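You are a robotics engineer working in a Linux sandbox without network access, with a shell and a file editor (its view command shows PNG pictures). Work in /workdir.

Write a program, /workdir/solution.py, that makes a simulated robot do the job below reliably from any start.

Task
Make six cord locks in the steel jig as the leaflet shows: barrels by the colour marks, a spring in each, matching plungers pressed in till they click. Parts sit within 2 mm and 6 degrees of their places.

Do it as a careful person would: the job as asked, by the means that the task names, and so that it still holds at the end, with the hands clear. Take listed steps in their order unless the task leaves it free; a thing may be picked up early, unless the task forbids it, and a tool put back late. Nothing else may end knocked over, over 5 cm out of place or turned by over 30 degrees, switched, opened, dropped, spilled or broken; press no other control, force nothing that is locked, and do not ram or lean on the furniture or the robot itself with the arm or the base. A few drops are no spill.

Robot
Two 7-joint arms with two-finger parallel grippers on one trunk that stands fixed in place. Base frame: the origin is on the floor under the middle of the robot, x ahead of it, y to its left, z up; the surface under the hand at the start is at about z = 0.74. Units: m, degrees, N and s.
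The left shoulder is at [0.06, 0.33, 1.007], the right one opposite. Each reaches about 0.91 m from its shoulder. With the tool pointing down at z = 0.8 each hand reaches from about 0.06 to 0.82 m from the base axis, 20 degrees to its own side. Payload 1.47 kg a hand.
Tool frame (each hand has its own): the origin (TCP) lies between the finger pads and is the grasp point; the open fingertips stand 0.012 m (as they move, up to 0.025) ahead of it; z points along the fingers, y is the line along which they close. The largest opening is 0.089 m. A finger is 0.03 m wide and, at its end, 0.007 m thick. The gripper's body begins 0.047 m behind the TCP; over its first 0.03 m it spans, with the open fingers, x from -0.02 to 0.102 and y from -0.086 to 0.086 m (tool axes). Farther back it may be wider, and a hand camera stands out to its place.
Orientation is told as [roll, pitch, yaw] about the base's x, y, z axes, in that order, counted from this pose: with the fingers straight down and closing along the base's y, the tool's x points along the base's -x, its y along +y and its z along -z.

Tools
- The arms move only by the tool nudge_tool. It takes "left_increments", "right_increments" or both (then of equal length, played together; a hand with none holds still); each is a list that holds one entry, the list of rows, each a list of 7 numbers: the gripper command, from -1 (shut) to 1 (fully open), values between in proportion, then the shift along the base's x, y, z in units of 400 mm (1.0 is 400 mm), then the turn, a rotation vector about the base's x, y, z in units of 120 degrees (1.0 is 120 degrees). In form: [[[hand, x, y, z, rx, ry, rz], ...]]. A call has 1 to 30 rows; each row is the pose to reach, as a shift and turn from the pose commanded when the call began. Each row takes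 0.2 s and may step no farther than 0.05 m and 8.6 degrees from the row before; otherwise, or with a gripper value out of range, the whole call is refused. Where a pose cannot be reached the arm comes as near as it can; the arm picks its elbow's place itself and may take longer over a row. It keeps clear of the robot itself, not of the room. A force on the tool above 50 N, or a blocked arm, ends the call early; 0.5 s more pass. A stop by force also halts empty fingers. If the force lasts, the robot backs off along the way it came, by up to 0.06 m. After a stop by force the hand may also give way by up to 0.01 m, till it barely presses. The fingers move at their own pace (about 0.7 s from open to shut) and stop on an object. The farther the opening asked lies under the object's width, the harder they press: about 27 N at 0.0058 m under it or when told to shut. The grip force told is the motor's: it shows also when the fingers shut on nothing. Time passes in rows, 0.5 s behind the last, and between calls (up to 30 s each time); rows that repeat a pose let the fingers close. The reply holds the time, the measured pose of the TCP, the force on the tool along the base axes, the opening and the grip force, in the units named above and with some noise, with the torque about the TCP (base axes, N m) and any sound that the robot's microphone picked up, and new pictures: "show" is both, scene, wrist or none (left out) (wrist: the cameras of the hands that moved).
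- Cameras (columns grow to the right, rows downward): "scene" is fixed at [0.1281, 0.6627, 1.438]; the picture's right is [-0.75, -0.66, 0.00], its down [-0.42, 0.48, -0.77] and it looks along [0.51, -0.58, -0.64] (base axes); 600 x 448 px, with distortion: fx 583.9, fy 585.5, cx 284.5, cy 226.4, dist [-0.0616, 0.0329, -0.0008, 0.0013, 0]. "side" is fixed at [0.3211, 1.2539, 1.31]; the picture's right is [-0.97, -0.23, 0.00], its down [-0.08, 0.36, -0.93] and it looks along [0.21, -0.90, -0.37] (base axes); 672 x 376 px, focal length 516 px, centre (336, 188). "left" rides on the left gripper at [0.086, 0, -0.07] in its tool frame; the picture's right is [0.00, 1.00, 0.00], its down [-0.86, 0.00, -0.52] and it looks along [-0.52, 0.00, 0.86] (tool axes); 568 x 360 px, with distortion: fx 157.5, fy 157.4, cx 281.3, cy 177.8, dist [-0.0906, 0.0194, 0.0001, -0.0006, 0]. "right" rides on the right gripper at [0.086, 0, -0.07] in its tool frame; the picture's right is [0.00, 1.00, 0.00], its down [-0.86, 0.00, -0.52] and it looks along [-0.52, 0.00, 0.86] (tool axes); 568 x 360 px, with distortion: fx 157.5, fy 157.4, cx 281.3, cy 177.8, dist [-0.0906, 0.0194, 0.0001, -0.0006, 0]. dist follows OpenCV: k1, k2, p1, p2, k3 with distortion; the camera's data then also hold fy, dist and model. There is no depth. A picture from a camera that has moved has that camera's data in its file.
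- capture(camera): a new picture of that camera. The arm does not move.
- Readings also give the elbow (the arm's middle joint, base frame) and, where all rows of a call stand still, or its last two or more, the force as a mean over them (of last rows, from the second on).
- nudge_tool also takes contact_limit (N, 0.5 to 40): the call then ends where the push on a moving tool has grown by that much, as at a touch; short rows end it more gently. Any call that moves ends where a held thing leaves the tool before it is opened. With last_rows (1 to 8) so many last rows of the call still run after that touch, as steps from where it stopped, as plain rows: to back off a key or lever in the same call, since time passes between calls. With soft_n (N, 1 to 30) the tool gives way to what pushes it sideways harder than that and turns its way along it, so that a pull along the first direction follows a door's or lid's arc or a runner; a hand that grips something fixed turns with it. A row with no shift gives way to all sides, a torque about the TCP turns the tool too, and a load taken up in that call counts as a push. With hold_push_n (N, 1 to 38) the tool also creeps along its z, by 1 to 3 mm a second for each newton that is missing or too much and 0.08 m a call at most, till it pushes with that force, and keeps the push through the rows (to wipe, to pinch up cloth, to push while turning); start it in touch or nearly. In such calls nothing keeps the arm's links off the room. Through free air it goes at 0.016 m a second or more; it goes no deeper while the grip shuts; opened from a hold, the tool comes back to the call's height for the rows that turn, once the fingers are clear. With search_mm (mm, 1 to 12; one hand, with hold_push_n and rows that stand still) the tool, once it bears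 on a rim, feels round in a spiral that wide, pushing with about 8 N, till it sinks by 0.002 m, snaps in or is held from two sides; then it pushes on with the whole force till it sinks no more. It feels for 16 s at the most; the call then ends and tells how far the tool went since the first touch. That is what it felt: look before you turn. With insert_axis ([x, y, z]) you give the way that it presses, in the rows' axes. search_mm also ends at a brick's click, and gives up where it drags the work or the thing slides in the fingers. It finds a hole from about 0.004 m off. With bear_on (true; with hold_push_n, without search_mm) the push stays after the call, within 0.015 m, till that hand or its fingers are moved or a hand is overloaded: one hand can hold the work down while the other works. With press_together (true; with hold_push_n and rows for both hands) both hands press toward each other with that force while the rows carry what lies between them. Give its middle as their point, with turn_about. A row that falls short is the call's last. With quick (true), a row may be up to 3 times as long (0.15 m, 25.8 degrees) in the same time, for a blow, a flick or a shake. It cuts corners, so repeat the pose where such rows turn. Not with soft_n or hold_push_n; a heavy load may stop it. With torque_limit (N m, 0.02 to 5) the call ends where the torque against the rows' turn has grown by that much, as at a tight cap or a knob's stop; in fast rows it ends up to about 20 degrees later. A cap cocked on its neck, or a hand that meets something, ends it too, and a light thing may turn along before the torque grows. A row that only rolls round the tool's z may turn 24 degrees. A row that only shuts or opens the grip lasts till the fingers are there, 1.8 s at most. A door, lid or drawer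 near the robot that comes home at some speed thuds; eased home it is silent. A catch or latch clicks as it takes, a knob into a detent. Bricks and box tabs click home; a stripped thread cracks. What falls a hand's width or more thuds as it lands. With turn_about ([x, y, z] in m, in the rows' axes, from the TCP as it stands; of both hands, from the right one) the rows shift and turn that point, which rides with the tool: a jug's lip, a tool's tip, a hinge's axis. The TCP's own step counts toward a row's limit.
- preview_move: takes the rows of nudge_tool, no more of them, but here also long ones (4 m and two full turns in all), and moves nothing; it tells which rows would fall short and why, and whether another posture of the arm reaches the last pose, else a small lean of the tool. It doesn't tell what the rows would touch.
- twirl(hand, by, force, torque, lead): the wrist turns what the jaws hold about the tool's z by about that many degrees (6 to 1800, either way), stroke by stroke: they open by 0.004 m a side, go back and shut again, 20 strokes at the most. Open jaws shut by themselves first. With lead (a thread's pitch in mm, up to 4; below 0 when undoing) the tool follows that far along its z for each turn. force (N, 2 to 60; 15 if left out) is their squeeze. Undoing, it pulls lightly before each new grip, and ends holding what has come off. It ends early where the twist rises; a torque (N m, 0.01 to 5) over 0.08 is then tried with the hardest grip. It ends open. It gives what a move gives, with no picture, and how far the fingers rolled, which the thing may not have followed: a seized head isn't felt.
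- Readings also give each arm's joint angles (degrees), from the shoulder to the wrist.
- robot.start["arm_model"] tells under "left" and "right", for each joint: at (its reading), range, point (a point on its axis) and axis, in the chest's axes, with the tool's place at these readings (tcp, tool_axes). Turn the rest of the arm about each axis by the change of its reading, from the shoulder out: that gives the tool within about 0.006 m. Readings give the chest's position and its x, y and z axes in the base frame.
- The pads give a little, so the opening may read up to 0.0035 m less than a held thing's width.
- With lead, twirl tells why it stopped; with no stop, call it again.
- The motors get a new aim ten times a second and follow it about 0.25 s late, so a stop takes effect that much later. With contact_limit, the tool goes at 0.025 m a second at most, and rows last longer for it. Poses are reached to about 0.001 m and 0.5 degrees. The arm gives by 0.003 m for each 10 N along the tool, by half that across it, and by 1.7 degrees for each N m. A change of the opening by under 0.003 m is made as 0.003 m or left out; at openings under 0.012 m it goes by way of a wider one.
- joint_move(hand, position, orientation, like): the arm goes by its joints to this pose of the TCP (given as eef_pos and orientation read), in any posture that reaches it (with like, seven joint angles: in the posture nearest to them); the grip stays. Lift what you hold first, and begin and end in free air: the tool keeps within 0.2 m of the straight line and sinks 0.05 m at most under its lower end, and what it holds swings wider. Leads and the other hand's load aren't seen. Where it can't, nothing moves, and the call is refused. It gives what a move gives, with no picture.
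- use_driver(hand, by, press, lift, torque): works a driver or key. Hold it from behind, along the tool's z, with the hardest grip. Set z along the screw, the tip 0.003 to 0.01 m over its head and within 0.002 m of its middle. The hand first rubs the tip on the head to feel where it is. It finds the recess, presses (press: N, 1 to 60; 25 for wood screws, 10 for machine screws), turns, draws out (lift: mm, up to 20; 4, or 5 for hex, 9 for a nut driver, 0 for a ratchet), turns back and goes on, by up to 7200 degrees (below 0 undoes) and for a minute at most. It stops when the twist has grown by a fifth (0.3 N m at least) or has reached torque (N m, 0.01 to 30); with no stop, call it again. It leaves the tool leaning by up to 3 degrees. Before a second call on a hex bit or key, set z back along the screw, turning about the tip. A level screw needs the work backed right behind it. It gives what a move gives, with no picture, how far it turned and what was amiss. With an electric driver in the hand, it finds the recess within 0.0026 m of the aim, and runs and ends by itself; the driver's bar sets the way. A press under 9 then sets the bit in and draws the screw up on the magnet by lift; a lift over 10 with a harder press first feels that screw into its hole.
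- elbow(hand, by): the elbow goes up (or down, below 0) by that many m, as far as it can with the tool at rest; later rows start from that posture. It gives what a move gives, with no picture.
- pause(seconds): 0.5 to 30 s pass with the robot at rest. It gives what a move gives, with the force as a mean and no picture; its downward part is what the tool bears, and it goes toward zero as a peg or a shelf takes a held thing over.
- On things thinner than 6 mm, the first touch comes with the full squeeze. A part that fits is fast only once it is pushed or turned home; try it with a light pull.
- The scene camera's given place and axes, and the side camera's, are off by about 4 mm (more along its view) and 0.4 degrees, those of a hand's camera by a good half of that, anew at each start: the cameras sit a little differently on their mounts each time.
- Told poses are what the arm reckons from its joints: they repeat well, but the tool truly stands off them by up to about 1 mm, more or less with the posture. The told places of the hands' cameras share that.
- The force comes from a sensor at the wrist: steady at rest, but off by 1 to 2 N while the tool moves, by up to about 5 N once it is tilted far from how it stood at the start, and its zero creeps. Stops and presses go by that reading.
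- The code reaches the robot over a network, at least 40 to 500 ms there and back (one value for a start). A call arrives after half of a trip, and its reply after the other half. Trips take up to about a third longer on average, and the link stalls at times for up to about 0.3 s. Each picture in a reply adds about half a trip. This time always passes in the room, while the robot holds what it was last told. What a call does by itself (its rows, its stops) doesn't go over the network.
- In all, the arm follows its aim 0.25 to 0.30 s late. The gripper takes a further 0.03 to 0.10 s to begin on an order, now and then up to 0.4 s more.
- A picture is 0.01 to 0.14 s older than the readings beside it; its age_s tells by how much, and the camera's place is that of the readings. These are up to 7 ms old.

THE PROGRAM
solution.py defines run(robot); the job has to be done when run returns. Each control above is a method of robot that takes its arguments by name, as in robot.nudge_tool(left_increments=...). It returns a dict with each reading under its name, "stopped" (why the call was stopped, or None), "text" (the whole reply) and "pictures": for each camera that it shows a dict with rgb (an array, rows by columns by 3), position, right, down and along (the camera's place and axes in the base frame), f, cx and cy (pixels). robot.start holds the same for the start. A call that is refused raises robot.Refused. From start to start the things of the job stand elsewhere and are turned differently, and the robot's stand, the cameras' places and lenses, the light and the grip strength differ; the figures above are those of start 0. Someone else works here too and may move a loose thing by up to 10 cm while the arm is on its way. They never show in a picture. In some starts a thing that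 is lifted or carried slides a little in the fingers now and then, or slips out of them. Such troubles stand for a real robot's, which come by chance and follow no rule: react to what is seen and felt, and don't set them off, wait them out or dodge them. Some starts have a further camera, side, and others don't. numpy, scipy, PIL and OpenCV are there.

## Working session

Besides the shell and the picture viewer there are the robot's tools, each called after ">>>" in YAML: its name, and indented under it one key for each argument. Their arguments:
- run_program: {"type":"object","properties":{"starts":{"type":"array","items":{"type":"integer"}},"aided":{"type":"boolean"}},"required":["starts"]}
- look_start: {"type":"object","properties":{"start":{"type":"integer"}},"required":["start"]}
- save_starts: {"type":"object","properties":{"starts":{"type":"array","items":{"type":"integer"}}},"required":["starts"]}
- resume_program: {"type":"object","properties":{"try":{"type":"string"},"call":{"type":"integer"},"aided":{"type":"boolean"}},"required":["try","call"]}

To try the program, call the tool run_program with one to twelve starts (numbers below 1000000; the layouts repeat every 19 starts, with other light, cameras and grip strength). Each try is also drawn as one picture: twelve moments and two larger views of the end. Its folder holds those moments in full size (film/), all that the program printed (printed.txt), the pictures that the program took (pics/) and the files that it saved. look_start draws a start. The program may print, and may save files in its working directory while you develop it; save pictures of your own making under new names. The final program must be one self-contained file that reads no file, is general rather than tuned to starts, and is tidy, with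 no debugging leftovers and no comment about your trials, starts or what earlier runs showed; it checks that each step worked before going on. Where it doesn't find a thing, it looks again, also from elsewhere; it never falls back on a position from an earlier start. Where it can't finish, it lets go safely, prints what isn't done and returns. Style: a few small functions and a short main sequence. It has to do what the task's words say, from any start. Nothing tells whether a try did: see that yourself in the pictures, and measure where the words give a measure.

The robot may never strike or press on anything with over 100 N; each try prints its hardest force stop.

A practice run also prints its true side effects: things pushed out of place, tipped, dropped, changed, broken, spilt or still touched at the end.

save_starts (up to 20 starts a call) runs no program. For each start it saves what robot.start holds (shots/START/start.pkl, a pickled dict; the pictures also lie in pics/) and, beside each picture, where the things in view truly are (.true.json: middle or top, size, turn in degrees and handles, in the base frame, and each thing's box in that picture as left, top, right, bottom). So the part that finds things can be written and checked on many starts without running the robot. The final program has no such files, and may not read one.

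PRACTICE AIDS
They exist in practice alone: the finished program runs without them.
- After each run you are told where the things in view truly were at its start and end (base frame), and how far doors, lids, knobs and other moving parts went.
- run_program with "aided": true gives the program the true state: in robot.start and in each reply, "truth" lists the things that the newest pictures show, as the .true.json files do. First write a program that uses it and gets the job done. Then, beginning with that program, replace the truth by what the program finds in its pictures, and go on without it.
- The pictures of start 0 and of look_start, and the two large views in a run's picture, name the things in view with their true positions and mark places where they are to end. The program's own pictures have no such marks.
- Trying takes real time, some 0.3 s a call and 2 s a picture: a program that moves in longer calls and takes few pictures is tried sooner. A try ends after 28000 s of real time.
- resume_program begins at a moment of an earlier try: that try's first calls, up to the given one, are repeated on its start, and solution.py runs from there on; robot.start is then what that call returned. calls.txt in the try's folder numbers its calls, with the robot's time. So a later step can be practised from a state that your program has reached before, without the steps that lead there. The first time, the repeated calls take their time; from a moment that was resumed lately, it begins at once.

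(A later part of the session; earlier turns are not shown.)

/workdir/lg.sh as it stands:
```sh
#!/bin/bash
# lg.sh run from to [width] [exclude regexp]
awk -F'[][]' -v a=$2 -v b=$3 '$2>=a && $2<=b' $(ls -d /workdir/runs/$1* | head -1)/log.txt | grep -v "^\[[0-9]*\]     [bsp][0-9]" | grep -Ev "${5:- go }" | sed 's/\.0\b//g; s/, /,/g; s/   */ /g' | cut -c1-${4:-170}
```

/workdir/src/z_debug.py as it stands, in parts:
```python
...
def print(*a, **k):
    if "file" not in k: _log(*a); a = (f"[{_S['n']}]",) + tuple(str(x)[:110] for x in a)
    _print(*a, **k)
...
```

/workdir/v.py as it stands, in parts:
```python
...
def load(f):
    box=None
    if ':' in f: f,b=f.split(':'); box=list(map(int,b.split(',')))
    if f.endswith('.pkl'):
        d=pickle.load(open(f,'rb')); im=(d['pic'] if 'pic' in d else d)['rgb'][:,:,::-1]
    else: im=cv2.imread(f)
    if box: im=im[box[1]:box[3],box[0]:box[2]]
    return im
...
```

>>> run_program:
  starts: [57,58,59,60,61,62,63,64,65,66,67,68]
  aided: true

```text
start 57: the program ran to its end; ended at 428 s after 255 calls; force stops 0; side effects: none; picture: runs/039_start57/film.png
truly, at the start (base frame, m): steel lock jig middle [0.699, 0.16, 0.75], turned 102.0 degrees; red flat barrel middle [0.619, 0.361, 0.755], turned -143.0 degrees; large lock spring middle [0.525, 0.015, 0.749], turned -101.0 degrees; blue flat barrel middle [0.703, 0.478, 0.755], turned -97.0 degrees; large lock spring middle [0.622, -0.064, 0.756], turned -41.0 degrees; yellow flat barrel middle [0.593, 0.429, 0.755], turned -163.0 degrees; large lock spring middle [0.534, -0.153, 0.749], turned -164.0 degrees; blue flat barrel middle [0.689, 0.335, 0.755], turned -23.0 degrees; large lock spring middle [0.621, -0.126, 0.756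], turned 59.0 degrees; yellow flat barrel middle [0.684, 0.431, 0.755], turned -71.0 degrees; large lock spring middle [0.626, -0.236, 0.749], turned -40.0 degrees; red flat barrel middle [0.573, 0.275, 0.755], turned 110.0 degrees; large lock spring middle [0.538, -0.115, 0.749], turned -96.0 degrees; red flat plunger middle [0.721, -0.111, 0.761], turned -91.0 degrees; blue flat plunger middle [0.676, -0.053, 0.761], turned -91.0 degrees; yellow flat plunger middle [0.882, -0.132, 0.748], turned -152.0 degrees
truly, at the end (base frame, m): steel lock jig middle [0.699, 0.16, 0.75], turned 102.0 degrees; red flat barrel middle [0.671, 0.267, 0.765], turned -77.0 degrees; large lock spring middle [0.715, 0.051, 0.761], turned -72.0 degrees; blue flat barrel middle [0.689, 0.18, 0.765], turned 101.0 degrees; large lock spring middle [0.671, 0.269, 0.769], turned 22.0 degrees; yellow flat barrel middle [0.68, 0.224, 0.765], turned 102.0 degrees; large lock spring middle [0.689, 0.18, 0.761], turned -100.0 degrees; blue flat barrel middle [0.707, 0.095, 0.765], turned -78.0 degrees; yellow flat barrel middle [0.697, 0.137, 0.765], turned -78.0 degrees; large lock spring middle [0.68, 0.223, 0.761], turned 27.0 degrees; red flat barrel middle [0.715, 0.051, 0.765], turned 102.0 degrees; large lock spring middle [0.697, 0.138, 0.761], turned -34.0 degrees; red flat plunger middle [0.721, -0.111, 0.761], turned -91.0 degrees; blue flat plunger middle [0.676, -0.053, 0.761], turned -91.0 degrees; yellow flat plunger middle [0.882, -0.132, 0.748], turned -152.0 degrees; blue flat plunger middle [0.675, -0.169, 0.761], turned -91.0 degrees
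[255] calls 255 real s 429 moves 329 pics 69

start 58: the program ran to its end; ended at 457 s after 292 calls; force stops 0; side effects: none; picture: runs/039_start58/film.png
truly, at the start (base frame, m): steel lock jig middle [0.626, 0.221, 0.75], turned 36.0 degrees; red flat barrel middle [0.618, 0.455, 0.755], turned -110.0 degrees; large lock spring middle [0.574, 0.032, 0.756], turned -91.0 degrees; blue flat barrel middle [0.573, 0.455, 0.755], turned 150.0 degrees; large lock spring middle [0.574, 0.001, 0.756], turned -41.0 degrees; yellow flat barrel middle [0.396, 0.381, 0.755], turned -86.0 degrees; large lock spring middle [0.573, -0.03, 0.756], turned 9.0 degrees; blue flat barrel middle [0.687, 0.442, 0.755], turned -75.0 degrees; large lock spring middle [0.43, -0.082, 0.749], turned 97.0 degrees; yellow flat barrel middle [0.806, 0.455, 0.755], turned 173.0 degrees; large lock spring middle [0.573, -0.092, 0.756], turned 109.0 degrees; red flat barrel middle [0.577, 0.393, 0.755], turned 71.0 degrees; large lock spring middle [0.505, -0.191, 0.749], turned 143.0 degrees; red flat plunger middle [0.673, -0.047, 0.761], turned -91.0 degrees; blue flat plunger middle [0.628, 0.012, 0.761], turned -91.0 degrees; yellow flat plunger middle [0.798, -0.182, 0.748], turned -9.0 degrees
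truly, at the end (base frame, m): steel lock jig middle [0.626, 0.221, 0.75], turned 36.0 degrees; red flat barrel middle [0.533, 0.162, 0.765], turned -145.0 degrees; blue flat barrel middle [0.64, 0.239, 0.765], turned 35.0 degrees; yellow flat barrel middle [0.605, 0.213, 0.765], turned -144.0 degrees; large lock spring middle [0.606, 0.213, 0.769], turned -14.0 degrees; blue flat barrel middle [0.569, 0.188, 0.765], turned -144.0 degrees; large lock spring middle [0.676, 0.265, 0.761], turned 83.0 degrees; yellow flat barrel middle [0.676, 0.264, 0.765], turned -145.0 degrees; large lock spring middle [0.641, 0.239, 0.761], turned 109.0 degrees; red flat barrel middle [0.712, 0.29, 0.765], turned 36.0 degrees; large lock spring middle [0.713, 0.291, 0.761], turned 138.0 degrees; red flat plunger middle [0.673, -0.047, 0.761], turned -91.0 degrees; blue flat plunger middle [0.628, 0.012, 0.761], turned -91.0 degrees; yellow flat plunger middle [0.798, -0.182, 0.748], turned -9.0 degrees; blue flat plunger middle [0.642, -0.219, 0.748], turned 125.0 degrees; yellow flat plunger middle [0.627, -0.046, 0.761], turned -91.0 degrees
[35] Trouble: the barrel isn't where it seemed to be
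[292] calls 292 real s 488 moves 352 pics 73

start 59: the program ran to its end; ended at 704 s after 359 calls; force stops 0; side effects: none; picture: runs/039_start59/film.png
truly, at the start (base frame, m): steel lock jig middle [0.606, 0.165, 0.75], turned 151.0 degrees; red flat barrel middle [0.623, 0.347, 0.755], turned -141.0 degrees; large lock spring middle [0.686, -0.03, 0.749], turned -179.0 degrees; blue flat barrel middle [0.567, 0.376, 0.755], turned -91.0 degrees; large lock spring middle [0.473, 0.008, 0.749], turned -175.0 degrees; yellow flat barrel middle [0.503, 0.399, 0.755], turned 119.0 degrees; large lock spring middle [0.463, -0.127, 0.749], turned 93.0 degrees; blue flat barrel middle [0.683, 0.305, 0.755], turned -24.0 degrees; large lock spring middle [0.37, -0.079, 0.749], turned -72.0 degrees; yellow flat barrel middle [0.708, 0.465, 0.755], turned 129.0 degrees; large lock spring middle [0.401, -0.14, 0.749], turned -7.0 degrees; red flat barrel middle [0.572, 0.318, 0.755], turned -97.0 degrees; large lock spring middle [0.385, -0.252, 0.749], turned 36.0 degrees; red flat plunger middle [0.668, -0.155, 0.761], turned -90.0 degrees; blue flat plunger middle [0.622, -0.097, 0.761], turned -90.0 degrees; yellow flat plunger middle [0.727, -0.311, 0.748], turned 180.0 degrees
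truly, at the end (base frame, m): steel lock jig middle [0.606, 0.165, 0.75], turned 151.0 degrees; red flat barrel middle [0.507, 0.213, 0.765], turned 151.0 degrees; large lock spring middle [0.661, 0.128, 0.761], turned -163.0 degrees; blue flat barrel middle [0.584, 0.171, 0.765], turned -28.0 degrees; large lock spring middle [0.699, 0.108, 0.761], turned -81.0 degrees; yellow flat barrel middle [0.622, 0.149, 0.765], turned 151.0 degrees; large lock spring middle [0.624, 0.149, 0.769], turned -163.0 degrees; blue flat barrel middle [0.661, 0.129, 0.765], turned -29.0 degrees; large lock spring middle [0.506, 0.213, 0.761], turned 48.0 degrees; yellow flat barrel middle [0.545, 0.191, 0.765], turned 151.0 degrees; large lock spring middle [0.583, 0.171, 0.761], turned -71.0 degrees; red flat barrel middle [0.699, 0.107, 0.765], turned -31.0 degrees; large lock spring middle [0.544, 0.191, 0.761], turned 171.0 degrees; red flat plunger middle [0.668, -0.155, 0.761], turned -90.0 degrees; blue flat plunger middle [0.622, -0.097, 0.761], turned -90.0 degrees; yellow flat plunger middle [0.727, -0.311, 0.748], turned 180.0 degrees
[93] Trouble: the barrel isn't where it seemed to be
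[251] Trouble: the move was stopped: stopped in row 1 (left hand): the held thing left the tool; the commanded pose is now th
[359] calls 359 real s 675 moves 478 pics 97

start 60: the program ran to its end; ended at 564 s after 355 calls; force stops 0; side effects: none; picture: runs/039_start60/film.png
truly, at the start (base frame, m): steel lock jig middle [0.561, 0.261, 0.75], turned -5.0 degrees; red flat barrel middle [0.562, 0.386, 0.755], turned -84.0 degrees; large lock spring middle [0.601, 0.148, 0.749], turned -58.0 degrees; blue flat barrel middle [0.613, 0.537, 0.755], turned 25.0 degrees; large lock spring middle [0.489, 0.071, 0.749], turned 70.0 degrees; yellow flat barrel middle [0.498, 0.38, 0.755], turned 67.0 degrees; large lock spring middle [0.348, -0.021, 0.749], turned -156.0 degrees; blue flat barrel middle [0.624, 0.346, 0.755], turned -23.0 degrees; large lock spring middle [0.391, 0.04, 0.749], turned 41.0 degrees; yellow flat barrel middle [0.623, 0.39, 0.755], turned -129.0 degrees; large lock spring middle [0.553, -0.197, 0.756], turned 111.0 degrees; red flat barrel middle [0.578, 0.334, 0.755], turned 10.0 degrees; large lock spring middle [0.357, -0.144, 0.749], turned -34.0 degrees; red flat plunger middle [0.652, -0.149, 0.761], turned -89.0 degrees; blue flat plunger middle [0.606, -0.092, 0.761], turned -89.0 degrees; yellow flat plunger middle [0.653, -0.207, 0.761], turned -89.0 degrees
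truly, at the end (base frame, m): steel lock jig middle [0.561, 0.261, 0.75], turned -5.0 degrees; red flat barrel middle [0.671, 0.258, 0.765], turned 176.0 degrees; blue flat barrel middle [0.583, 0.265, 0.765], turned -5.0 degrees; large lock spring middle [0.496, 0.273, 0.761], turned 12.0 degrees; yellow flat barrel middle [0.54, 0.269, 0.765], turned -5.0 degrees; large lock spring middle [0.584, 0.265, 0.761], turned 160.0 degrees; blue flat barrel middle [0.496, 0.272, 0.765], turned -6.0 degrees; large lock spring middle [0.54, 0.268, 0.761], turned -17.0 degrees; yellow flat barrel middle [0.627, 0.261, 0.765], turned 175.0 degrees; large lock spring middle [0.627, 0.261, 0.761], turned 78.0 degrees; red flat barrel middle [0.451, 0.277, 0.765], turned -4.0 degrees; large lock spring middle [0.672, 0.257, 0.761], turned 11.0 degrees; red flat plunger middle [0.652, -0.149, 0.761], turned -89.0 degrees; blue flat plunger middle [0.606, -0.092, 0.761], turned -89.0 degrees; yellow flat plunger middle [0.653, -0.207, 0.761], turned -89.0 degrees; blue flat plunger middle [0.607, -0.208, 0.761], turned -89.0 degrees
[232] Trouble: the move was stopped: stopped in row 11 (left hand): the held thing left the tool; the commanded pose is now t
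[272] Trouble: the move was stopped: stopped in row 19 (left hand): the held thing left the tool; the commanded pose is now t
[355] calls 355 real s 612 moves 453 pics 76

start 61: the program ran to its end; ended at 708 s after 441 calls; force stops 0; side effects: none; picture: runs/039_start61/film.png
truly, at the start (base frame, m): steel lock jig middle [0.641, 0.059, 0.75], turned -19.0 degrees; red flat barrel middle [0.441, 0.272, 0.755], turned 161.0 degrees; large lock spring middle [0.428, -0.013, 0.749], turned 12.0 degrees; blue flat barrel middle [0.682, 0.463, 0.755], turned -102.0 degrees; large lock spring middle [0.506, -0.094, 0.749], turned 143.0 degrees; yellow flat barrel middle [0.682, 0.397, 0.755], turned 143.0 degrees; large lock spring middle [0.517, -0.13, 0.749], turned -56.0 degrees; blue flat barrel middle [0.608, 0.22, 0.755], turned 122.0 degrees; large lock spring middle [0.618, -0.17, 0.756], turned 60.0 degrees; yellow flat barrel middle [0.735, 0.437, 0.755], turned 22.0 degrees; large lock spring middle [0.658, -0.287, 0.749], turned 163.0 degrees; red flat barrel middle [0.742, 0.334, 0.755], turned -164.0 degrees; large lock spring middle [0.519, -0.241, 0.749], turned -100.0 degrees; red flat plunger middle [0.787, -0.169, 0.748], turned 89.0 degrees; blue flat plunger middle [0.672, -0.097, 0.761], turned -90.0 degrees; yellow flat plunger middle [0.875, -0.277, 0.748], turned -129.0 degrees
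truly, at the end (base frame, m): steel lock jig middle [0.641, 0.059, 0.75], turned -19.0 degrees; red flat barrel middle [0.539, 0.1, 0.765], turned 161.0 degrees; large lock spring middle [0.622, 0.072, 0.761], turned -58.0 degrees; blue flat barrel middle [0.664, 0.058, 0.765], turned 161.0 degrees; large lock spring middle [0.538, 0.101, 0.761], turned 175.0 degrees; yellow flat barrel middle [0.623, 0.072, 0.765], turned 161.0 degrees; large lock spring middle [0.58, 0.086, 0.761], turned -4.0 degrees; blue flat barrel middle [0.581, 0.086, 0.765], turned 161.0 degrees; large lock spring middle [0.663, 0.059, 0.769], turned 113.0 degrees; yellow flat barrel middle [0.706, 0.043, 0.765], turned 161.0 degrees; large lock spring middle [0.747, 0.03, 0.761], turned -125.0 degrees; red flat barrel middle [0.747, 0.029, 0.765], turned 161.0 degrees; large lock spring middle [0.706, 0.043, 0.761], turned -40.0 degrees; red flat plunger middle [0.787, -0.169, 0.748], turned 89.0 degrees; blue flat plunger middle [0.672, -0.097, 0.761], turned -90.0 degrees; yellow flat plunger middle [0.875, -0.277, 0.748], turned -129.0 degrees
[56] Trouble: the fingers shut to 0.0 mm on the barrel
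[113] Trouble: the move was stopped: stopped in row 8 (left hand): the held thing left the tool; the commanded pose is now th
[170] Trouble: the move was stopped: stopped in row 8 (left hand): the held thing left the tool; the commanded pose is now th
[266] Trouble: the hand fell short of its aim
[441] calls 441 real s 721 moves 494 pics 93

start 62: the program ran to its end; ended at 501 s after 293 calls; force stops 0; side effects: none; picture: runs/039_start62/film.png
truly, at the start (base frame, m): steel lock jig middle [0.568, 0.143, 0.75], turned 174.0 degrees; red flat barrel middle [0.393, 0.188, 0.755], turned 124.0 degrees; large lock spring middle [0.39, 0.05, 0.749], turned 86.0 degrees; blue flat barrel middle [0.616, 0.387, 0.755], turned 143.0 degrees; large lock spring middle [0.518, -0.058, 0.756], turned -40.0 degrees; yellow flat barrel middle [0.43, 0.273, 0.755], turned 112.0 degrees; large lock spring middle [0.518, -0.089, 0.756], turned 10.0 degrees; blue flat barrel middle [0.659, 0.325, 0.755], turned -5.0 degrees; large lock spring middle [0.518, -0.12, 0.756], turned 60.0 degrees; yellow flat barrel middle [0.485, 0.482, 0.755], turned -126.0 degrees; large lock spring middle [0.378, -0.201, 0.749], turned 122.0 degrees; red flat barrel middle [0.667, 0.236, 0.755], turned -112.0 degrees; large lock spring middle [0.324, -0.119, 0.749], turned -118.0 degrees; red flat plunger middle [0.665, -0.23, 0.748], turned 132.0 degrees; blue flat plunger middle [0.572, -0.047, 0.761], turned -90.0 degrees; yellow flat plunger middle [0.723, -0.135, 0.748], turned -69.0 degrees
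truly, at the end (base frame, m): steel lock jig middle [0.568, 0.143, 0.75], turned 174.0 degrees; red flat barrel middle [0.458, 0.148, 0.765], turned 175.0 degrees; large lock spring middle [0.677, 0.126, 0.761], turned 39.0 degrees; blue flat barrel middle [0.545, 0.139, 0.765], turned -7.0 degrees; large lock spring middle [0.633, 0.131, 0.761], turned -51.0 degrees; yellow flat barrel middle [0.589, 0.135, 0.765], turned -6.0 degrees; large lock spring middle [0.589, 0.136, 0.761], turned -67.0 degrees; blue flat barrel middle [0.633, 0.13, 0.765], turned -5.0 degrees; large lock spring middle [0.546, 0.139, 0.761], turned 126.0 degrees; yellow flat barrel middle [0.502, 0.144, 0.765], turned 173.0 degrees; large lock spring middle [0.46, 0.148, 0.769], turned -174.0 degrees; red flat barrel middle [0.677, 0.127, 0.765], turned 174.0 degrees; large lock spring middle [0.502, 0.143, 0.761], turned -84.0 degrees; red flat plunger middle [0.665, -0.23, 0.748], turned 132.0 degrees; blue flat plunger middle [0.572, -0.047, 0.761], turned -90.0 degrees; yellow flat plunger middle [0.723, -0.135, 0.748], turned -69.0 degrees
[70] Trouble: the barrel isn't where it seemed to be
[293] calls 293 real s 539 moves 399 pics 74

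start 63: the program ran to its end; ended at 983 s after 560 calls; force stops 0; side effects: none; picture: runs/039_start63/film.png
truly, at the start (base frame, m): steel lock jig middle [0.605, 0.12, 0.75], turned -90.0 degrees; red flat barrel middle [0.533, 0.154, 0.755], turned 174.0 degrees; large lock spring middle [0.481, 0.002, 0.749], turned -121.0 degrees; blue flat barrel middle [0.6, 0.368, 0.755], turned -69.0 degrees; large lock spring middle [0.443, 0.009, 0.749], turned -4.0 degrees; yellow flat barrel middle [0.386, 0.338, 0.755], turned 137.0 degrees; large lock spring middle [0.568, -0.139, 0.756], turned 10.0 degrees; blue flat barrel middle [0.762, 0.335, 0.755], turned -38.0 degrees; large lock spring middle [0.407, -0.114, 0.749], turned 81.0 degrees; yellow flat barrel middle [0.653, 0.423, 0.755], turned -140.0 degrees; large lock spring middle [0.578, -0.28, 0.749], turned -104.0 degrees; red flat barrel middle [0.537, 0.333, 0.755], turned -171.0 degrees; large lock spring middle [0.501, -0.306, 0.749], turned 40.0 degrees; red flat plunger middle [0.668, -0.155, 0.761], turned -90.0 degrees; blue flat plunger middle [0.622, -0.097, 0.761], turned -90.0 degrees; yellow flat plunger middle [0.788, -0.295, 0.748], turned -121.0 degrees
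truly, at the end (base frame, m): steel lock jig middle [0.605, 0.12, 0.75], turned -90.0 degrees; red flat barrel middle [0.611, 0.231, 0.765], turned -90.0 degrees; large lock spring middle [0.61, 0.231, 0.761], turned -77.0 degrees; blue flat barrel middle [0.611, 0.187, 0.765], turned -90.0 degrees; large lock spring middle [0.611, 0.054, 0.761], turned 47.0 degrees; yellow flat barrel middle [0.611, 0.054, 0.765], turned 90.0 degrees; blue flat barrel middle [0.611, 0.099, 0.765], turned -91.0 degrees; large lock spring middle [0.611, 0.01, 0.761], turned 106.0 degrees; yellow flat barrel middle [0.611, 0.143, 0.765], turned 90.0 degrees; large lock spring middle [0.611, 0.143, 0.761], turned -105.0 degrees; red flat barrel middle [0.611, 0.011, 0.765], turned 90.0 degrees; large lock spring middle [0.612, 0.097, 0.769], turned 37.0 degrees; red flat plunger middle [0.668, -0.155, 0.761], turned -90.0 degrees; blue flat plunger middle [0.622, -0.097, 0.761], turned -90.0 degrees; yellow flat plunger middle [0.788, -0.295, 0.748], turned -121.0 degrees; blue flat plunger middle [0.622, -0.213, 0.761], turned -90.0 degrees
[42] Trouble: the move was stopped: stopped in row 7 (left hand): the held thing left the tool; the commanded pose is now th
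[77] Trouble: the barrel isn't where it seemed to be
[239] Trouble: no barrel gets any nearer to the jig
[278] Trouble: the fingers shut to 18.1 mm on the barrel
[355] Trouble: the move was stopped: stopped in row 11 (left hand): the held thing left the tool; the commanded pose is now t
[414] Trouble: the fingers shut to 0.0 mm on the spring
[560] calls 560 real s 933 moves 614 pics 122

start 64: the program ran to its end; ended at 483 s after 256 calls; force stops 0; side effects: none; picture: runs/039_start64/film.png
truly, at the start (base frame, m): steel lock jig middle [0.679, 0.085, 0.75], turned -46.0 degrees; red flat barrel middle [0.605, 0.288, 0.755], turned -50.0 degrees; large lock spring middle [0.431, 0.027, 0.749], turned -56.0 degrees; blue flat barrel middle [0.789, 0.37, 0.755], turned -147.0 degrees; large lock spring middle [0.443, -0.034, 0.749], turned -3.0 degrees; yellow flat barrel middle [0.583, 0.42, 0.755], turned -9.0 degrees; large lock spring middle [0.538, -0.157, 0.749], turned 99.0 degrees; blue flat barrel middle [0.611, 0.238, 0.755], turned -67.0 degrees; large lock spring middle [0.549, -0.111, 0.749], turned 149.0 degrees; yellow flat barrel middle [0.668, 0.349, 0.755], turned 2.0 degrees; large lock spring middle [0.458, -0.2, 0.749], turned -111.0 degrees; red flat barrel middle [0.533, 0.25, 0.755], turned -77.0 degrees; large lock spring middle [0.51, -0.158, 0.749], turned -110.0 degrees; red flat plunger middle [0.718, -0.155, 0.761], turned -90.0 degrees; blue flat plunger middle [0.672, -0.097, 0.761], turned -90.0 degrees; yellow flat plunger middle [0.718, -0.213, 0.761], turned -90.0 degrees
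truly, at the end (base frame, m): steel lock jig middle [0.679, 0.085, 0.75], turned -46.0 degrees; red flat barrel middle [0.608, 0.169, 0.765], turned -47.0 degrees; large lock spring middle [0.638, 0.137, 0.761], turned 28.0 degrees; blue flat barrel middle [0.698, 0.073, 0.765], turned 132.0 degrees; large lock spring middle [0.667, 0.106, 0.761], turned 93.0 degrees; yellow flat barrel middle [0.728, 0.042, 0.765], turned -47.0 degrees; large lock spring middle [0.699, 0.074, 0.761], turned 118.0 degrees; blue flat barrel middle [0.638, 0.137, 0.765], turned -46.0 degrees; large lock spring middle [0.609, 0.168, 0.769], turned -123.0 degrees; yellow flat barrel middle [0.668, 0.105, 0.765], turned -47.0 degrees; large lock spring middle [0.759, 0.011, 0.761], turned -63.0 degrees; red flat barrel middle [0.759, 0.01, 0.765], turned -46.0 degrees; large lock spring middle [0.729, 0.042, 0.761], turned -91.0 degrees; red flat plunger middle [0.718, -0.155, 0.761], turned -90.0 degrees; blue flat plunger middle [0.672, -0.097, 0.761], turned -90.0 degrees; yellow flat plunger middle [0.718, -0.213, 0.761], turned -90.0 degrees
[256] calls 256 real s 486 moves 371 pics 75

start 65: the program ran to its end; ended at 517 s after 320 calls; force stops 0; side effects: none; picture: runs/039_start65/film.png
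truly, at the start (base frame, m): steel lock jig middle [0.555, 0.17, 0.75], turned -90.0 degrees; red flat barrel middle [0.485, 0.298, 0.755], turned -110.0 degrees; large lock spring middle [0.436, 0.068, 0.749], turned 94.0 degrees; blue flat barrel middle [0.658, 0.433, 0.755], turned 174.0 degrees; large lock spring middle [0.518, -0.058, 0.756], turned -40.0 degrees; yellow flat barrel middle [0.589, 0.54, 0.755], turned 177.0 degrees; large lock spring middle [0.469, -0.073, 0.749], turned -40.0 degrees; blue flat barrel middle [0.778, 0.343, 0.755], turned -138.0 degrees; large lock spring middle [0.518, -0.12, 0.756], turned 60.0 degrees; yellow flat barrel middle [0.686, 0.487, 0.755], turned 77.0 degrees; large lock spring middle [0.401, -0.059, 0.749], turned -140.0 degrees; red flat barrel middle [0.635, 0.336, 0.755], turned 180.0 degrees; large lock spring middle [0.462, -0.107, 0.749], turned -76.0 degrees; red flat plunger middle [0.665, -0.053, 0.748], turned 26.0 degrees; blue flat plunger middle [0.572, -0.047, 0.761], turned -90.0 degrees; yellow flat plunger middle [0.733, -0.2, 0.748], turned -48.0 degrees
truly, at the end (base frame, m): steel lock jig middle [0.555, 0.17, 0.75], turned -90.0 degrees; red flat barrel middle [0.56, 0.281, 0.765], turned -90.0 degrees; large lock spring middle [0.56, 0.281, 0.761], turned 140.0 degrees; blue flat barrel middle [0.561, 0.148, 0.765], turned 89.0 degrees; large lock spring middle [0.56, 0.061, 0.761], turned 76.0 degrees; yellow flat barrel middle [0.561, 0.104, 0.765], turned 90.0 degrees; large lock spring middle [0.561, 0.236, 0.761], turned -45.0 degrees; blue flat barrel middle [0.561, 0.236, 0.765], turned 90.0 degrees; large lock spring middle [0.561, 0.105, 0.761], turned 30.0 degrees; yellow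 flat barrel middle [0.561, 0.192, 0.765], turned -90.0 degrees; large lock spring middle [0.561, 0.191, 0.761], turned -105.0 degrees; red flat barrel middle [0.561, 0.06, 0.765], turned 90.0 degrees; large lock spring middle [0.561, 0.148, 0.761], turned -47.0 degrees; red flat plunger middle [0.665, -0.053, 0.748], turned 26.0 degrees; blue flat plunger middle [0.572, -0.047, 0.761], turned -90.0 degrees; yellow flat plunger middle [0.733, -0.2, 0.748], turned -48.0 degrees
[173] Trouble: the move was stopped: stopped in row 12 (left hand): the held thing left the tool; the commanded pose is now t
[320] calls 320 real s 530 moves 409 pics 65

start 66: the program ran to its end; ended at 473 s after 257 calls; force stops 0; side effects: none; picture: runs/039_start66/film.png
truly, at the start (base frame, m): steel lock jig middle [0.694, 0.153, 0.75], turned -110.0 degrees; red flat barrel middle [0.561, 0.334, 0.755], turned -54.0 degrees; large lock spring middle [0.513, 0.041, 0.749], turned 0.0 degrees; blue flat barrel middle [0.676, 0.488, 0.755], turned -32.0 degrees; large lock spring middle [0.576, 0.008, 0.749], turned -166.0 degrees; yellow flat barrel middle [0.531, 0.395, 0.755], turned 9.0 degrees; large lock spring middle [0.543, -0.07, 0.749], turned 10.0 degrees; blue flat barrel middle [0.671, 0.443, 0.755], turned -114.0 degrees; large lock spring middle [0.647, -0.134, 0.756], turned 66.0 degrees; yellow flat barrel middle [0.784, 0.385, 0.755], turned 161.0 degrees; large lock spring middle [0.514, -0.15, 0.749], turned -105.0 degrees; red flat barrel middle [0.632, 0.337, 0.755], turned 20.0 degrees; large lock spring middle [0.586, -0.166, 0.749], turned 139.0 degrees; red flat plunger middle [0.744, -0.107, 0.761], turned -84.0 degrees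; blue flat plunger middle [0.692, -0.055, 0.761], turned -84.0 degrees; yellow flat plunger middle [0.751, -0.165, 0.761], turned -84.0 degrees
truly, at the end (base frame, m): steel lock jig middle [0.694, 0.153, 0.75], turned -110.0 degrees; red flat barrel middle [0.663, 0.048, 0.765], turned -110.0 degrees; large lock spring middle [0.722, 0.212, 0.769], turned 12.0 degrees; blue flat barrel middle [0.692, 0.13, 0.765], turned -110.0 degrees; large lock spring middle [0.738, 0.255, 0.761], turned -155.0 degrees; yellow flat barrel middle [0.677, 0.089, 0.765], turned -110.0 degrees; large lock spring middle [0.707, 0.172, 0.761], turned 29.0 degrees; blue flat barrel middle [0.722, 0.214, 0.765], turned -109.0 degrees; large lock spring middle [0.662, 0.047, 0.761], turned 24.0 degrees; yellow flat barrel middle [0.707, 0.172, 0.765], turned -110.0 degrees; large lock spring middle [0.677, 0.088, 0.761], turned -80.0 degrees; red flat barrel middle [0.737, 0.255, 0.765], turned 70.0 degrees; large lock spring middle [0.692, 0.131, 0.761], turned 178.0 degrees; red flat plunger middle [0.744, -0.107, 0.761], turned -84.0 degrees; blue flat plunger middle [0.692, -0.055, 0.761], turned -84.0 degrees; yellow flat plunger middle [0.751, -0.165, 0.761], turned -84.0 degrees
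[257] calls 257 real s 466 moves 354 pics 70

start 67: the program ran to its end; ended at 526 s after 292 calls; force stops 0; side effects: none; picture: runs/039_start67/film.png
truly, at the start (base frame, m): steel lock jig middle [0.665, 0.196, 0.75], turned -6.0 degrees; red flat barrel middle [0.506, 0.284, 0.755], turned 179.0 degrees; large lock spring middle [0.668, 0.125, 0.749], turned 135.0 degrees; blue flat barrel middle [0.661, 0.542, 0.755], turned 75.0 degrees; large lock spring middle [0.509, 0.117, 0.749], turned 55.0 degrees; yellow flat barrel middle [0.625, 0.417, 0.755], turned 178.0 degrees; blue flat barrel middle [0.802, 0.384, 0.755], turned -62.0 degrees; yellow flat barrel middle [0.705, 0.352, 0.755], turned -76.0 degrees; large lock spring middle [0.469, -0.016, 0.749], turned 170.0 degrees; red flat barrel middle [0.535, 0.33, 0.755], turned 36.0 degrees; large lock spring middle [0.543, -0.12, 0.749], turned 55.0 degrees; red flat plunger middle [0.852, 0.039, 0.748], turned -123.0 degrees; blue flat plunger middle [0.662, 0.091, 0.748], turned -5.0 degrees; yellow flat plunger middle [0.799, -0.125, 0.748], turned -114.0 degrees; blue flat plunger middle [0.672, -0.113, 0.761], turned -90.0 degrees; yellow flat plunger middle [0.672, -0.055, 0.761], turned -90.0 degrees
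truly, at the end (base frame, m): steel lock jig middle [0.665, 0.196, 0.75], turned -6.0 degrees; red flat barrel middle [0.557, 0.214, 0.765], turned 174.0 degrees; blue flat barrel middle [0.688, 0.199, 0.765], turned -6.0 degrees; yellow flat barrel middle [0.732, 0.195, 0.765], turned 174.0 degrees; large lock spring middle [0.731, 0.195, 0.761], turned -74.0 degrees; blue flat barrel middle [0.6, 0.209, 0.765], turned -8.0 degrees; large lock spring middle [0.775, 0.191, 0.761], turned 9.0 degrees; yellow flat barrel middle [0.644, 0.204, 0.765], turned -6.0 degrees; large lock spring middle [0.643, 0.204, 0.761], turned 131.0 degrees; red flat barrel middle [0.775, 0.191, 0.765], turned -6.0 degrees; large lock spring middle [0.687, 0.2, 0.761], turned 7.0 degrees; red flat plunger middle [0.852, 0.039, 0.748], turned -123.0 degrees; blue flat plunger middle [0.662, 0.091, 0.748], turned -5.0 degrees; yellow flat plunger middle [0.799, -0.125, 0.748], turned -114.0 degrees; blue flat plunger middle [0.672, -0.113, 0.761], turned -90.0 degrees; yellow flat plunger middle [0.672, -0.055, 0.761], turned -90.0 degrees
[162] Trouble: the spring isn't where it seemed to be
[292] calls 292 real s 531 moves 397 pics 78

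start 68: the program ran to its end; ended at 713 s after 438 calls; force stops 0; side effects: none; picture: runs/039_start68/film.png
truly, at the start (base frame, m): steel lock jig middle [0.551, 0.088, 0.75], turned 173.0 degrees; red flat barrel middle [0.53, 0.271, 0.755], turned 109.0 degrees; large lock spring middle [0.467, -0.006, 0.749], turned -111.0 degrees; blue flat barrel middle [0.487, 0.326, 0.755], turned 168.0 degrees; large lock spring middle [0.353, 0.022, 0.749], turned 69.0 degrees; yellow flat barrel middle [0.556, 0.442, 0.755], turned -101.0 degrees; large lock spring middle [0.565, -0.144, 0.756], turned 25.0 degrees; blue flat barrel middle [0.699, 0.302, 0.755], turned 23.0 degrees; large lock spring middle [0.395, -0.071, 0.749], turned 28.0 degrees; yellow flat barrel middle [0.674, 0.43, 0.755], turned 118.0 degrees; large lock spring middle [0.401, -0.128, 0.749], turned 155.0 degrees; red flat barrel middle [0.447, 0.269, 0.755], turned 45.0 degrees; large lock spring middle [0.484, -0.242, 0.749], turned 176.0 degrees; red flat plunger middle [0.666, -0.134, 0.761], turned -75.0 degrees; blue flat plunger middle [0.606, -0.089, 0.761], turned -75.0 degrees; yellow flat plunger middle [0.681, -0.19, 0.761], turned -75.0 degrees
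truly, at the end (base frame, m): steel lock jig middle [0.551, 0.088, 0.75], turned 173.0 degrees; red flat barrel middle [0.66, 0.068, 0.765], turned 173.0 degrees; large lock spring middle [0.66, 0.068, 0.769], turned -172.0 degrees; blue flat barrel middle [0.616, 0.074, 0.765], turned 173.0 degrees; large lock spring middle [0.616, 0.074, 0.761], turned 2.0 degrees; yellow flat barrel middle [0.572, 0.079, 0.765], turned 172.0 degrees; large lock spring middle [0.529, 0.085, 0.761], turned 94.0 degrees; blue flat barrel middle [0.528, 0.085, 0.765], turned -8.0 degrees; large lock spring middle [0.572, 0.079, 0.761], turned 67.0 degrees; yellow flat barrel middle [0.485, 0.091, 0.765], turned 173.0 degrees; large lock spring middle [0.442, 0.097, 0.761], turned 157.0 degrees; red flat barrel middle [0.441, 0.097, 0.765], turned -8.0 degrees; large lock spring middle [0.485, 0.091, 0.761], turned -103.0 degrees; red flat plunger middle [0.666, -0.134, 0.761], turned -75.0 degrees; blue flat plunger middle [0.606, -0.089, 0.761], turned -75.0 degrees; yellow flat plunger middle [0.681, -0.19, 0.761], turned -75.0 degrees
[57] Trouble: the move was stopped: stopped in row 1 (left hand): the held thing left the tool; the commanded pose is now th
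[150] Trouble: the move was stopped: stopped in row 12 (left hand): the held thing left the tool; the commanded pose is now t
[353] Trouble: the move was stopped: stopped in row 8 (right hand): the held thing left the tool; the commanded pose is now t
[438] calls 438 real s 704 moves 499 pics 87
```

```bash
cd /workdir; python3 - <<'E'
import pickle,glob
R=sum([pickle.load(open(f,'rb')) for f in sorted(glob.glob('runs/039*/out.pkl'))],[])
for c in (9.5,5.5,3):
    rs=sorted([r for r in R if r[0]==c],key=lambda r:abs(r[1]+r[2]))
    print(c,len(rs),sum(r[6]>765 for r in rs),' '.join(f"{r[1]:+.1f}/{r[2]:+.1f}{'*J%+d'%r[8] if r[6]>765 else ''}{'?' if (r[6]>765)!=(r[5]==4) else ''}" for r in rs))
E
for s in 61 63; do grep -E "Trouble" runs/039_start$s/log.txt | cut -c1-90; done; ./lg.sh 039_start63 77 280 150 " go |reply|survey|PHANTOM|lower|in hand|inspect|straight"
```

```text
9.5 32 3 -0.1/-0.1 +0.1/+0.1 -0.4/-0.4 -0.6/-0.4 -0.8/-0.5 +0.7/+0.7 -0.9/-0.6 -0.9/-0.8 -0.9/-0.9 +0.9/+0.9 -1.0/-1.0 +1.0/+1.1 -1.2/-0.9 +1.1/+1.1 -1.3/-1.0 -1.3/-1.1 -1.3/-1.2 +1.3/+1.3 +1.0/+1.6*J+1 -1.3/-1.3*J+0 +1.3/+1.3 -1.4/-1.4 +1.5/+1.4 -1.5/-1.5 -1.5/-1.5 +1.5/+1.5*J-1 +1.5/+1.6 -1.5/-1.6 +1.6/+1.6 +1.7/+1.6 -1.6/-1.9 +1.7/+1.8
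5.5 21 6 -0.1/-0.1 +0.4/+0.3 -0.4/-0.4 -0.6/-0.6 +0.6/+0.6 -0.7/-0.7*J+1 +0.7/+0.7 -0.9/-0.9 +0.9/+0.9 -0.8/-1.0*J+2 +1.0/+1.0*J-2 -1.1/-1.0 -1.1/-1.1*J+2 -1.0/-1.2 -1.0/-1.3 +1.1/+1.3*J-3 +1.2/+1.3 +1.6/+1.5*J+0 -1.6/-1.7 +1.7/+1.7 +1.8/+1.8
3 19 0 -0.6/-0.6 +0.8/+0.7 -0.8/-0.8 +1.0/+0.9 -0.9/-1.0 +1.1/+1.1 +1.1/+1.1 +1.2/+1.1 -1.1/-1.2 -1.2/-1.1 -1.2/-1.3 -1.3/-1.2 +1.4/+1.4 +1.4/+1.4 -1.5/-1.5 -1.7/-1.7 -1.8/-1.8 -1.7/-2.0 -1.9/-1.8
[56] Trouble: the fingers shut to 0.0 mm on the barrel
[113] Trouble: the move was stopped: stopped in row 8 (left hand): the held thing left the
[170] Trouble: the move was stopped: stopped in row 8 (left hand): the held thing left the
[266] Trouble: the hand fell short of its aim
[42] Trouble: the move was stopped: stopped in row 7 (left hand): the held thing left the 
[77] Trouble: the barrel isn't where it seemed to be
[239] Trouble: no barrel gets any nearer to the jig
[278] Trouble: the fingers shut to 18.1 mm on the barrel
[355] Trouble: the move was stopped: stopped in row 11 (left hand): the held thing left th
[414] Trouble: the fingers shut to 0.0 mm on the spring
[77] seen plunger2@[536.7,333.2,754] up=[0,0,-1] yaw=17 q=0.36 TRUE blueplunger d=[85.3,-430.2,7] yaw=-90 tilt=0
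[77] seen plunger2@[526.2,343.2,751.8] up=[-0.85,0.49,0.19] yaw=150 q=0.00 TRUE blueplunger d=[95.8,-440.2,9.2] yaw=-90 tilt=0
[77] Trouble: the barrel isn't where it seemed to be
[107] CHOOSE barrel4@[599.1,368.9,754.8] up=[-0,0,1] yaw=112 q=0.86 left [599.1,368.9,777.3,-68,0] cost 1.1 pocket 1
[112] seen barrel4@[600.1,370.4,754.8] up=[0,-0,1] yaw=107 q=0.86 TRUE blue barrel d=[-0.1,-2.4,0.2] yaw=-69 tilt=0
[122] feel short=-0.1 [611.2,188,787.6,-90,0]
[126] CHOOSE barrel4@[760.4,336.4,754.8] up=[-0,0,1] yaw=139 q=0.87 left [760.4,336.4,777.1,49,0] cost 1.3 pocket 3
[132] seen barrel4@[761.2,335.6,754.8] up=[0,0,1] yaw=143 q=0.88 TRUE blue barrel d=[0.8,-0.6,0.2] yaw=-38 tilt=0
[144] CHOOSE barrel2@[525.2,408.3,754.8] up=[0,0,1] yaw=15 q=0.85 left [525.2,408.3,777.3,15,0] cost 0.4 pocket 5
[149] seen barrel2@[525.2,407.6,754.8] up=[0,-0,1] yaw=17 q=0.87 TRUE red barrel d=[0.8,-0.6,0.2] yaw=-164 tilt=0
[161] CHOOSE barrel3@[651.5,423.8,754.7] up=[0,0,1] yaw=34 q=0.90 left [651.5,423.8,777.2,34,0] cost 0.6 pocket 2
[166] seen barrel3@[651.7,423.4,754.7] up=[-0,0,1] yaw=39 q=0.89 TRUE yell barrel d=[1.3,-0.4,0.3] yaw=-140 tilt=0
[180] CHOOSE barrel3@[385.2,338,754.7] up=[0,0,1] yaw=134 q=0.91 left [385.2,338,777.2,-46,0] cost 0.6 pocket 4
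[185] seen barrel3@[385.2,338.9,754.8] up=[0,-0,1] yaw=137 q=0.90 TRUE yell barrel d=[0.8,-0.9,0.2] yaw=137 tilt=0
[197] CHOOSE barrel2@[605.8,229.7,769] up=[0.98,-0.19,-0] yaw=79 q=0.74 left [605.8,229.7,785.6,79,0] cost 11.2 pocket None
[203] seen barrel2@[606,231.9,769] up=[0.97,0.24,-0] yaw=104 q=0.76 TRUE red barrel d=[1,-1.9,-3] yaw=-90 tilt=48
[203] CHOOSE barrel2@[606,231.9,769] up=[0.97,0.24,-0] yaw=104 q=0.76 left [606,231.9,785.7,-76,0] cost 10.8 pocket None
[209] seen barrel2@[605.2,230.6,769] up=[0.97,-0.24,0] yaw=76 q=0.76 TRUE red barrel d=[1.8,-0.6,-3] yaw=-90 tilt=48
[209] CHOOSE barrel2@[605.2,230.6,769] up=[0.97,-0.24,0] yaw=76 q=0.76 left [605.2,230.6,785.7,76,0] cost 11.2 pocket None
[215] seen barrel2@[605,231.9,769.1] up=[0.96,0.27,-0] yaw=106 q=0.77 TRUE red barrel d=[2,-1.9,-3.1] yaw=-90 tilt=48
[215] CHOOSE barrel2@[605,231.9,769.1] up=[0.96,0.27,-0] yaw=106 q=0.77 left [605,231.9,785.7,-74,0] cost 10.8 pocket None
[221] seen barrel2@[604.8,230.6,769] up=[0.97,-0.25,0] yaw=76 q=0.76 TRUE red barrel d=[2.2,-0.6,-3] yaw=-90 tilt=48
[221] CHOOSE barrel2@[604.8,230.6,769] up=[0.97,-0.25,0] yaw=76 q=0.76 left [604.8,230.6,785.7,76,0] cost 11.1 pocket None
[227] seen barrel2@[605.5,231.9,769] up=[0.97,0.25,-0] yaw=104 q=0.77 TRUE red barrel d=[1.5,-1.9,-3] yaw=-90 tilt=48
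[227] CHOOSE barrel2@[605.5,231.9,769] up=[0.97,0.25,-0] yaw=104 q=0.77 left [605.5,231.9,785.6,-76,0] cost 10.8 pocket None
[233] seen barrel2@[605.5,230.8,769] up=[0.97,-0.23,-0] yaw=77 q=0.76 TRUE red barrel d=[1.5,-0.8,-3] yaw=-90 tilt=48
[233] CHOOSE barrel2@[605.5,230.8,769] up=[0.97,-0.23,-0] yaw=77 q=0.76 left [605.5,230.8,785.7,77,0] cost 11.2 pocket None
[239] seen barrel2@[605,231.9,769] up=[0.96,0.27,-0] yaw=105 q=0.77 TRUE red barrel d=[2,-1.9,-3] yaw=-90 tilt=48
[239] Trouble: no barrel gets any nearer to the jig
[269] CHOOSE barrel2@[606,229.3,768.9] up=[1,-0.09,-0] yaw=85 q=0.75 left [606,229.3,785.6,-95,0] cost 11.1 pocket None
[274] seen barrel2@[605.4,232.2,768.9] up=[0.99,-0.14,-0] yaw=82 q=0.76 TRUE red barrel d=[1.6,-2.2,-2.9] yaw=-90 tilt=48
[278] Trouble: the fingers shut to 18.1 mm on the barrel
```

```bash
cd /workdir; for sn in 59:251 60:232 60:272 63:355 65:173 68:353 63:414 68:57 61:56; do s=${sn%:*}; n=${sn#*:}; echo "== $sn"; ./lg.sh 039_start$s $((n-7)) $n 175 " go |reply|survey|PHANTOM|straight|Trouble" | tail -3; done
```

```text
== 59:251
[246] seen spring7@[370.8,-77.5,749] up=[0,0,1] yaw=0 q=0.72 TRUE larg spring d=[-0.8,-1.5,0] yaw=-72 tilt=0
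[248] lower f=4 short=0 [370.8,-77.5,779.4,-60,-0] F [0,0.5,0.1] w 18.9
[251] GO FAILED left ([370.8,-77.5,809.4,-60,-0],[22,24.2,32.1,117.6,-18.5,43,5.8]) -> [[370.8,-77.5,856,-60,-0],[541.2,94.7,856,62,0],[541.2,94.7,856,62,0]] at [371.3,-77.2,8
== 60:232
[227] seen spring7@[358.1,-142.8,749] up=[0,0,1] yaw=0 q=0.70 TRUE larg spring d=[-1.1,-1.2,0] yaw=-34 tilt=0
[229] lower f=4 short=0 [358.1,-142.8,779.4,-60,-0] F [0.1,0,0.7] w 18.9
[232] GO FAILED left ([358.1,-142.8,809.4,-60,-0],[31.1,31.8,30.1,105.7,-21.1,48.1,12]) -> [[358.1,-142.8,856,-60,-0],[635.1,347.7,856,-95,0],[635.1,347.7,856,-95,0]] at [507.
== 60:272
[267] seen spring7@[564.8,102.2,749] up=[0,0,1] yaw=0 q=0.75 TRUE larg spring d=[0.2,-0.2,0] yaw=-49 tilt=0
[269] lower f=4 short=0 [564.8,102.2,772.9,-30,0] F [-0.8,-0.1,0.8] w 18.5
[272] GO FAILED left ([564.6,102.2,802.9,-30,0],[40.6,29,-17.9,108.1,12.5,44.5,-14.1]) -> [[564.6,102.2,856,-30,0],[619.9,175.9,856,85,0],[619.9,175.9,856,85,0]] at [619.9,175
== 63:355
[350] seen spring7@[442.7,10.8,749] up=[0,0,1] yaw=0 q=0.78 TRUE larg spring d=[0.3,-1.8,0] yaw=-4 tilt=0
[352] lower f=4 short=0 [442.7,10.8,776.9,-45,-0] F [0.4,-0.6,1.1] w 18.9
[355] GO FAILED left ([442.4,10.8,806.9,-45,-0],[63.1,20.1,-23.8,121.8,12.5,40,-13.7]) -> [[442.4,10.8,856,-45,-0],[523.5,186.6,856,0,0],[523.5,186.6,856,0,0]] at [523.5,186.6
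== 65:173
[168] seen spring7@[518.7,-58,756] up=[0,0,1] yaw=0 q=0.72 TRUE larg spring d=[-0.7,0,0] yaw=-40 tilt=0
[170] lower f=4 short=0 [518.7,-58,783.9,-45,-0] F [0.1,0,-0.1] w 18.7
[173] GO FAILED left ([518.7,-58,813.9,-45,-0],[40.2,35.1,0,94,0.1,51.3,-4.5]) -> [[518.7,-58,856,-45,-0],[474.5,236.2,856,0,0],[474.5,236.2,856,0,0]] at [474.5,236.2,856,0,0]
== 68:353
[348] seen spring7@[401.5,-128.7,749] up=[0,0,1] yaw=0 q=0.74 TRUE larg spring d=[-0.5,0.7,0] yaw=155 tilt=0
[350] lower f=4 short=0 [401.6,-128.7,776.9,30,0] F [0.2,-0.2,0.1] w 18.9
[353] GO FAILED right ([401.6,-128.7,806.9,30,0],[-5.3,3.5,35.6,143.7,-3.7,33.4,3.3]) -> [[401.6,-128.7,856,30,0],[474.4,4.1,856,83,0],[474.4,4.1,856,83,0]] at [455.2,-32.5,85
== 63:414
[409] lower f=12 short=0 [406,-114.8,802.9,-45,0] F [0.4,-0.7,1.2] w 18.9
[410] seen spring7@[406,-112.8,749] up=[0,0,1] yaw=0 q=0.77 TRUE larg spring d=[1,-1.2,0] yaw=81 tilt=0
[412] lower f=4 short=0 [406,-112.8,779.4,-45,0] F [0.2,-0.9,0.9] w 18.9
== 68:57
[52] seen barrel2@[447.7,267.9,754.8] up=[0,0,1] yaw=47 q=0.88 TRUE red barrel d=[-0.7,1.1,0.2] yaw=45 tilt=0
[54] lower f=4 short=0 [447.7,267.9,777.3,47,0] F [-0.2,0.1,0.1] w 27.3
[57] GO FAILED left ([447.7,267.6,807.3,47,0],[84.1,7.8,-73.8,144.5,13.6,33.8,45.9]) -> [[447.7,267.6,856,47,0],[355.4,109,856,-8,0],[355.4,109,856,-8,0]] at [447.1,267.1,810.
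== 61:56
[51] lower f=12 short=0 [439.9,271.4,807,-16,0] F [0.1,-0.1,0.2] w 27.2
[52] seen barrel2@[440,271.8,754.9] up=[0,-0,1] yaw=163 q=0.86 TRUE red barrel d=[1,0.2,0.1] yaw=161 tilt=0
[54] lower f=4 short=0 [440,271.8,777.4,-17,-0] F [0,0.1,0.2] w 27.2
```

```bash
cd /workdir; ./lg.sh 039_start63 414 462 190 " go |reply|straight|lower" | head -12; grep -A1 "survey jig" runs/039_start63/log.txt | tail -2 | cut -c1-300; ./lg.sh 039_start61 56 95 190 " go |reply|straight|lower" | head -5;  ./lg.sh 039_start61 255 267 260 "xxx"; python3 - <<'E'
import pickle,glob
R=sum([pickle.load(open(f,'rb')) for f in sorted(glob.glob('runs/039*/out.pkl'))],[])
print([r for r in R if r[6]>765])
E
```

```text
[414] Trouble: the fingers shut to 0 mm on the spring
[444] survey jig [603.6,120.8,760] -89.8 [2,4,3,4,3,2] board 1 progress [2,2,1,1,1,1] {'barrel': 0,'spring': 4,'plunger': 6} mounts [[2.5,0.2,-0.1],[0.9,0.6,1.2]]
[444] PHANTOM plunger3[621.3,-153.5]q0.89 PHANTOM plunger4[620.6,-212.4]q0.85 PHANTOM plunger2[701.1,21.5]q0.84
[444] CHOOSE spring7@[577.8,-279.3,749] up=[0,0,1] yaw=0 q=0.65 right [584.8,-279.3,775.1,0,10] cost 3.5 pocket 2
[451] seen spring7@[577.8,-279.3,749] up=[0,0,1] yaw=0 q=0.60 TRUE larg spring d=[0.2,-0.7,0] yaw=-104 tilt=0
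[457] in hand TRUE larg spring d=[0.5,-0.3,-0.9] yaw=-105 tilt=0 w 9.7
[457] inspect 2 -> 1 
[459] in hand TRUE larg spring d=[0.2,-0.4,-1.3] yaw=-105 tilt=0 w 9.7
[460] line_up [0,0,0]
[444] survey jig [603.6, 120.8, 760.0] -89.8 [2, 4, 3, 4, 3, 2] board 1 progress [2, 2, 1, 1, 1, 1] {'barrel': 0, 'spring': 4, 'plunger': 6} mounts [[2.5, 0.2, -0.1], [0.9, 0.6, 1.2]]
[444]     p3L(789,-294); p3(621,-154); p4(621,-97); p4(621,-212); p2L(701,22); p2(668,-153); s7L(401,-123); s7(501,-305); s7L(294,-55); s7(578,-279)
[56] Trouble: the fingers shut to 0 mm on the barrel
[86] survey jig [641.2,59.8,760] -18.8 [2,4,3,4,3,2] board 1 progress [0,1,0,0,0,0] {'barrel': 5,'spring': 7,'plunger': 6} mounts [[-0.1,1.5,0.4],[1.7,0.7,-3.8]]
[86] PHANTOM plunger4[567.7,-302.1]q0.88 PHANTOM plunger3[672.7,-155.3]q0.86 PHANTOM plunger2[761.5,-105.6]q0.85
[86] CHOOSE barrel2@[512.1,249.8,754.8] up=[0,0,1] yaw=168 q=0.85 left [512.1,249.8,777.3,-12,0] cost 0 pocket 0
[91] seen barrel2@[511.6,250,754.9] up=[0,-0,1] yaw=165 q=0.84 TRUE red barrel d=[1.4,-0,0.1] yaw=163 tilt=0
[255] lower f=12 short=0 [777.4,309.1,796.5,-13,60] F [0,0.5,0.4] w 35.2
[256] seen barrel3@[794.4,304.2,748.8] up=[-0.97,0.23,-0] yaw=77 q=0.91 TRUE yell barrel d=[0.6,-0.2,0.2] yaw=77 tilt=90
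[257] go l [776.3,308.5,796.5,-13,60] J [6,56,-17,99,-34,-42,30]
[258] lower f=4 short=0 [776.3,308.5,766.5,-13,60] F [-0.1,0.3,0.5] w 35.2
[262] go l [412.1,67.9,803.7,-45,-30] J [46,68,-20,52,-167,-92,165]
[263] lower f=4 short=1.3 [412.1,67.9,774,-45,-30] F [-0.1,0.3,1.4] stop w 26
[265] CHOOSE barrel3@[399.6,80.3,756] up=[0,0,1] yaw=45 q=0.91 left [398.5,79.1,782.7,45,30] cost 3.7 pocket 4
[266] reply: ['left hand out of reach,approached as far as the arm can: row 2 (row 2: joint 5,6 at its end (1 is at the shoulder); short by 0.007 m and 0 degrees']
[266] GO FAILED left ([412.1,67.9,804,-45,-30],[52.2,70.5,-37.3,53.4,-153.4,-93.9,157.1]) -> [[412.1,67.9,856,-45,-30],[380,470,960,0,0],[380,470,960,0,0]] at [411.4,69.1,850.9,-45,-30] [0.3,-29.8,134.8] [42.7,62.1,-11.2,53,-175,-95,168.8] |right_grasp_force: 
[266] Trouble: the hand fell short of its aim
[[5.5, np.float64(-1.1), np.float64(-1.1), np.float64(-1.1), 0, 4, 769, 26, 2], [9.5, np.float64(1.0), np.float64(1.6), np.float64(-0.9), 0, 4, 769, 31, 1], [5.5, np.float64(1.1), np.float64(1.3), np.float64(-1.0), 0, 4, 769, 27, -3], [5.5, np.float64(1.0), np.float64(1.0), np.float64(-0.8), 10, 4, 769, 30, -2], [5.5, np.float64(1.6), np.float64(1.5), np.float64(-1.1), 0, 4, 769, 30, 0], [5.5, np.float64(-0.7), np.float64(-0.7), np.float64(-1.1), 0, 4, 769, 34, 1], [9.5, np.float64(-1.3), np.float64(-1.3), np.float64(-0.9), 0, 4, 769, 28, 0], [5.5, np.float64(-0.8), np.float64(-1.0), np.float64(-0.8), 0, 4, 769, 28, 2], [9.5, np.float64(1.5), np.float64(1.5), np.float64(-0.7), 0, 4, 769, 44, -1]]
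```

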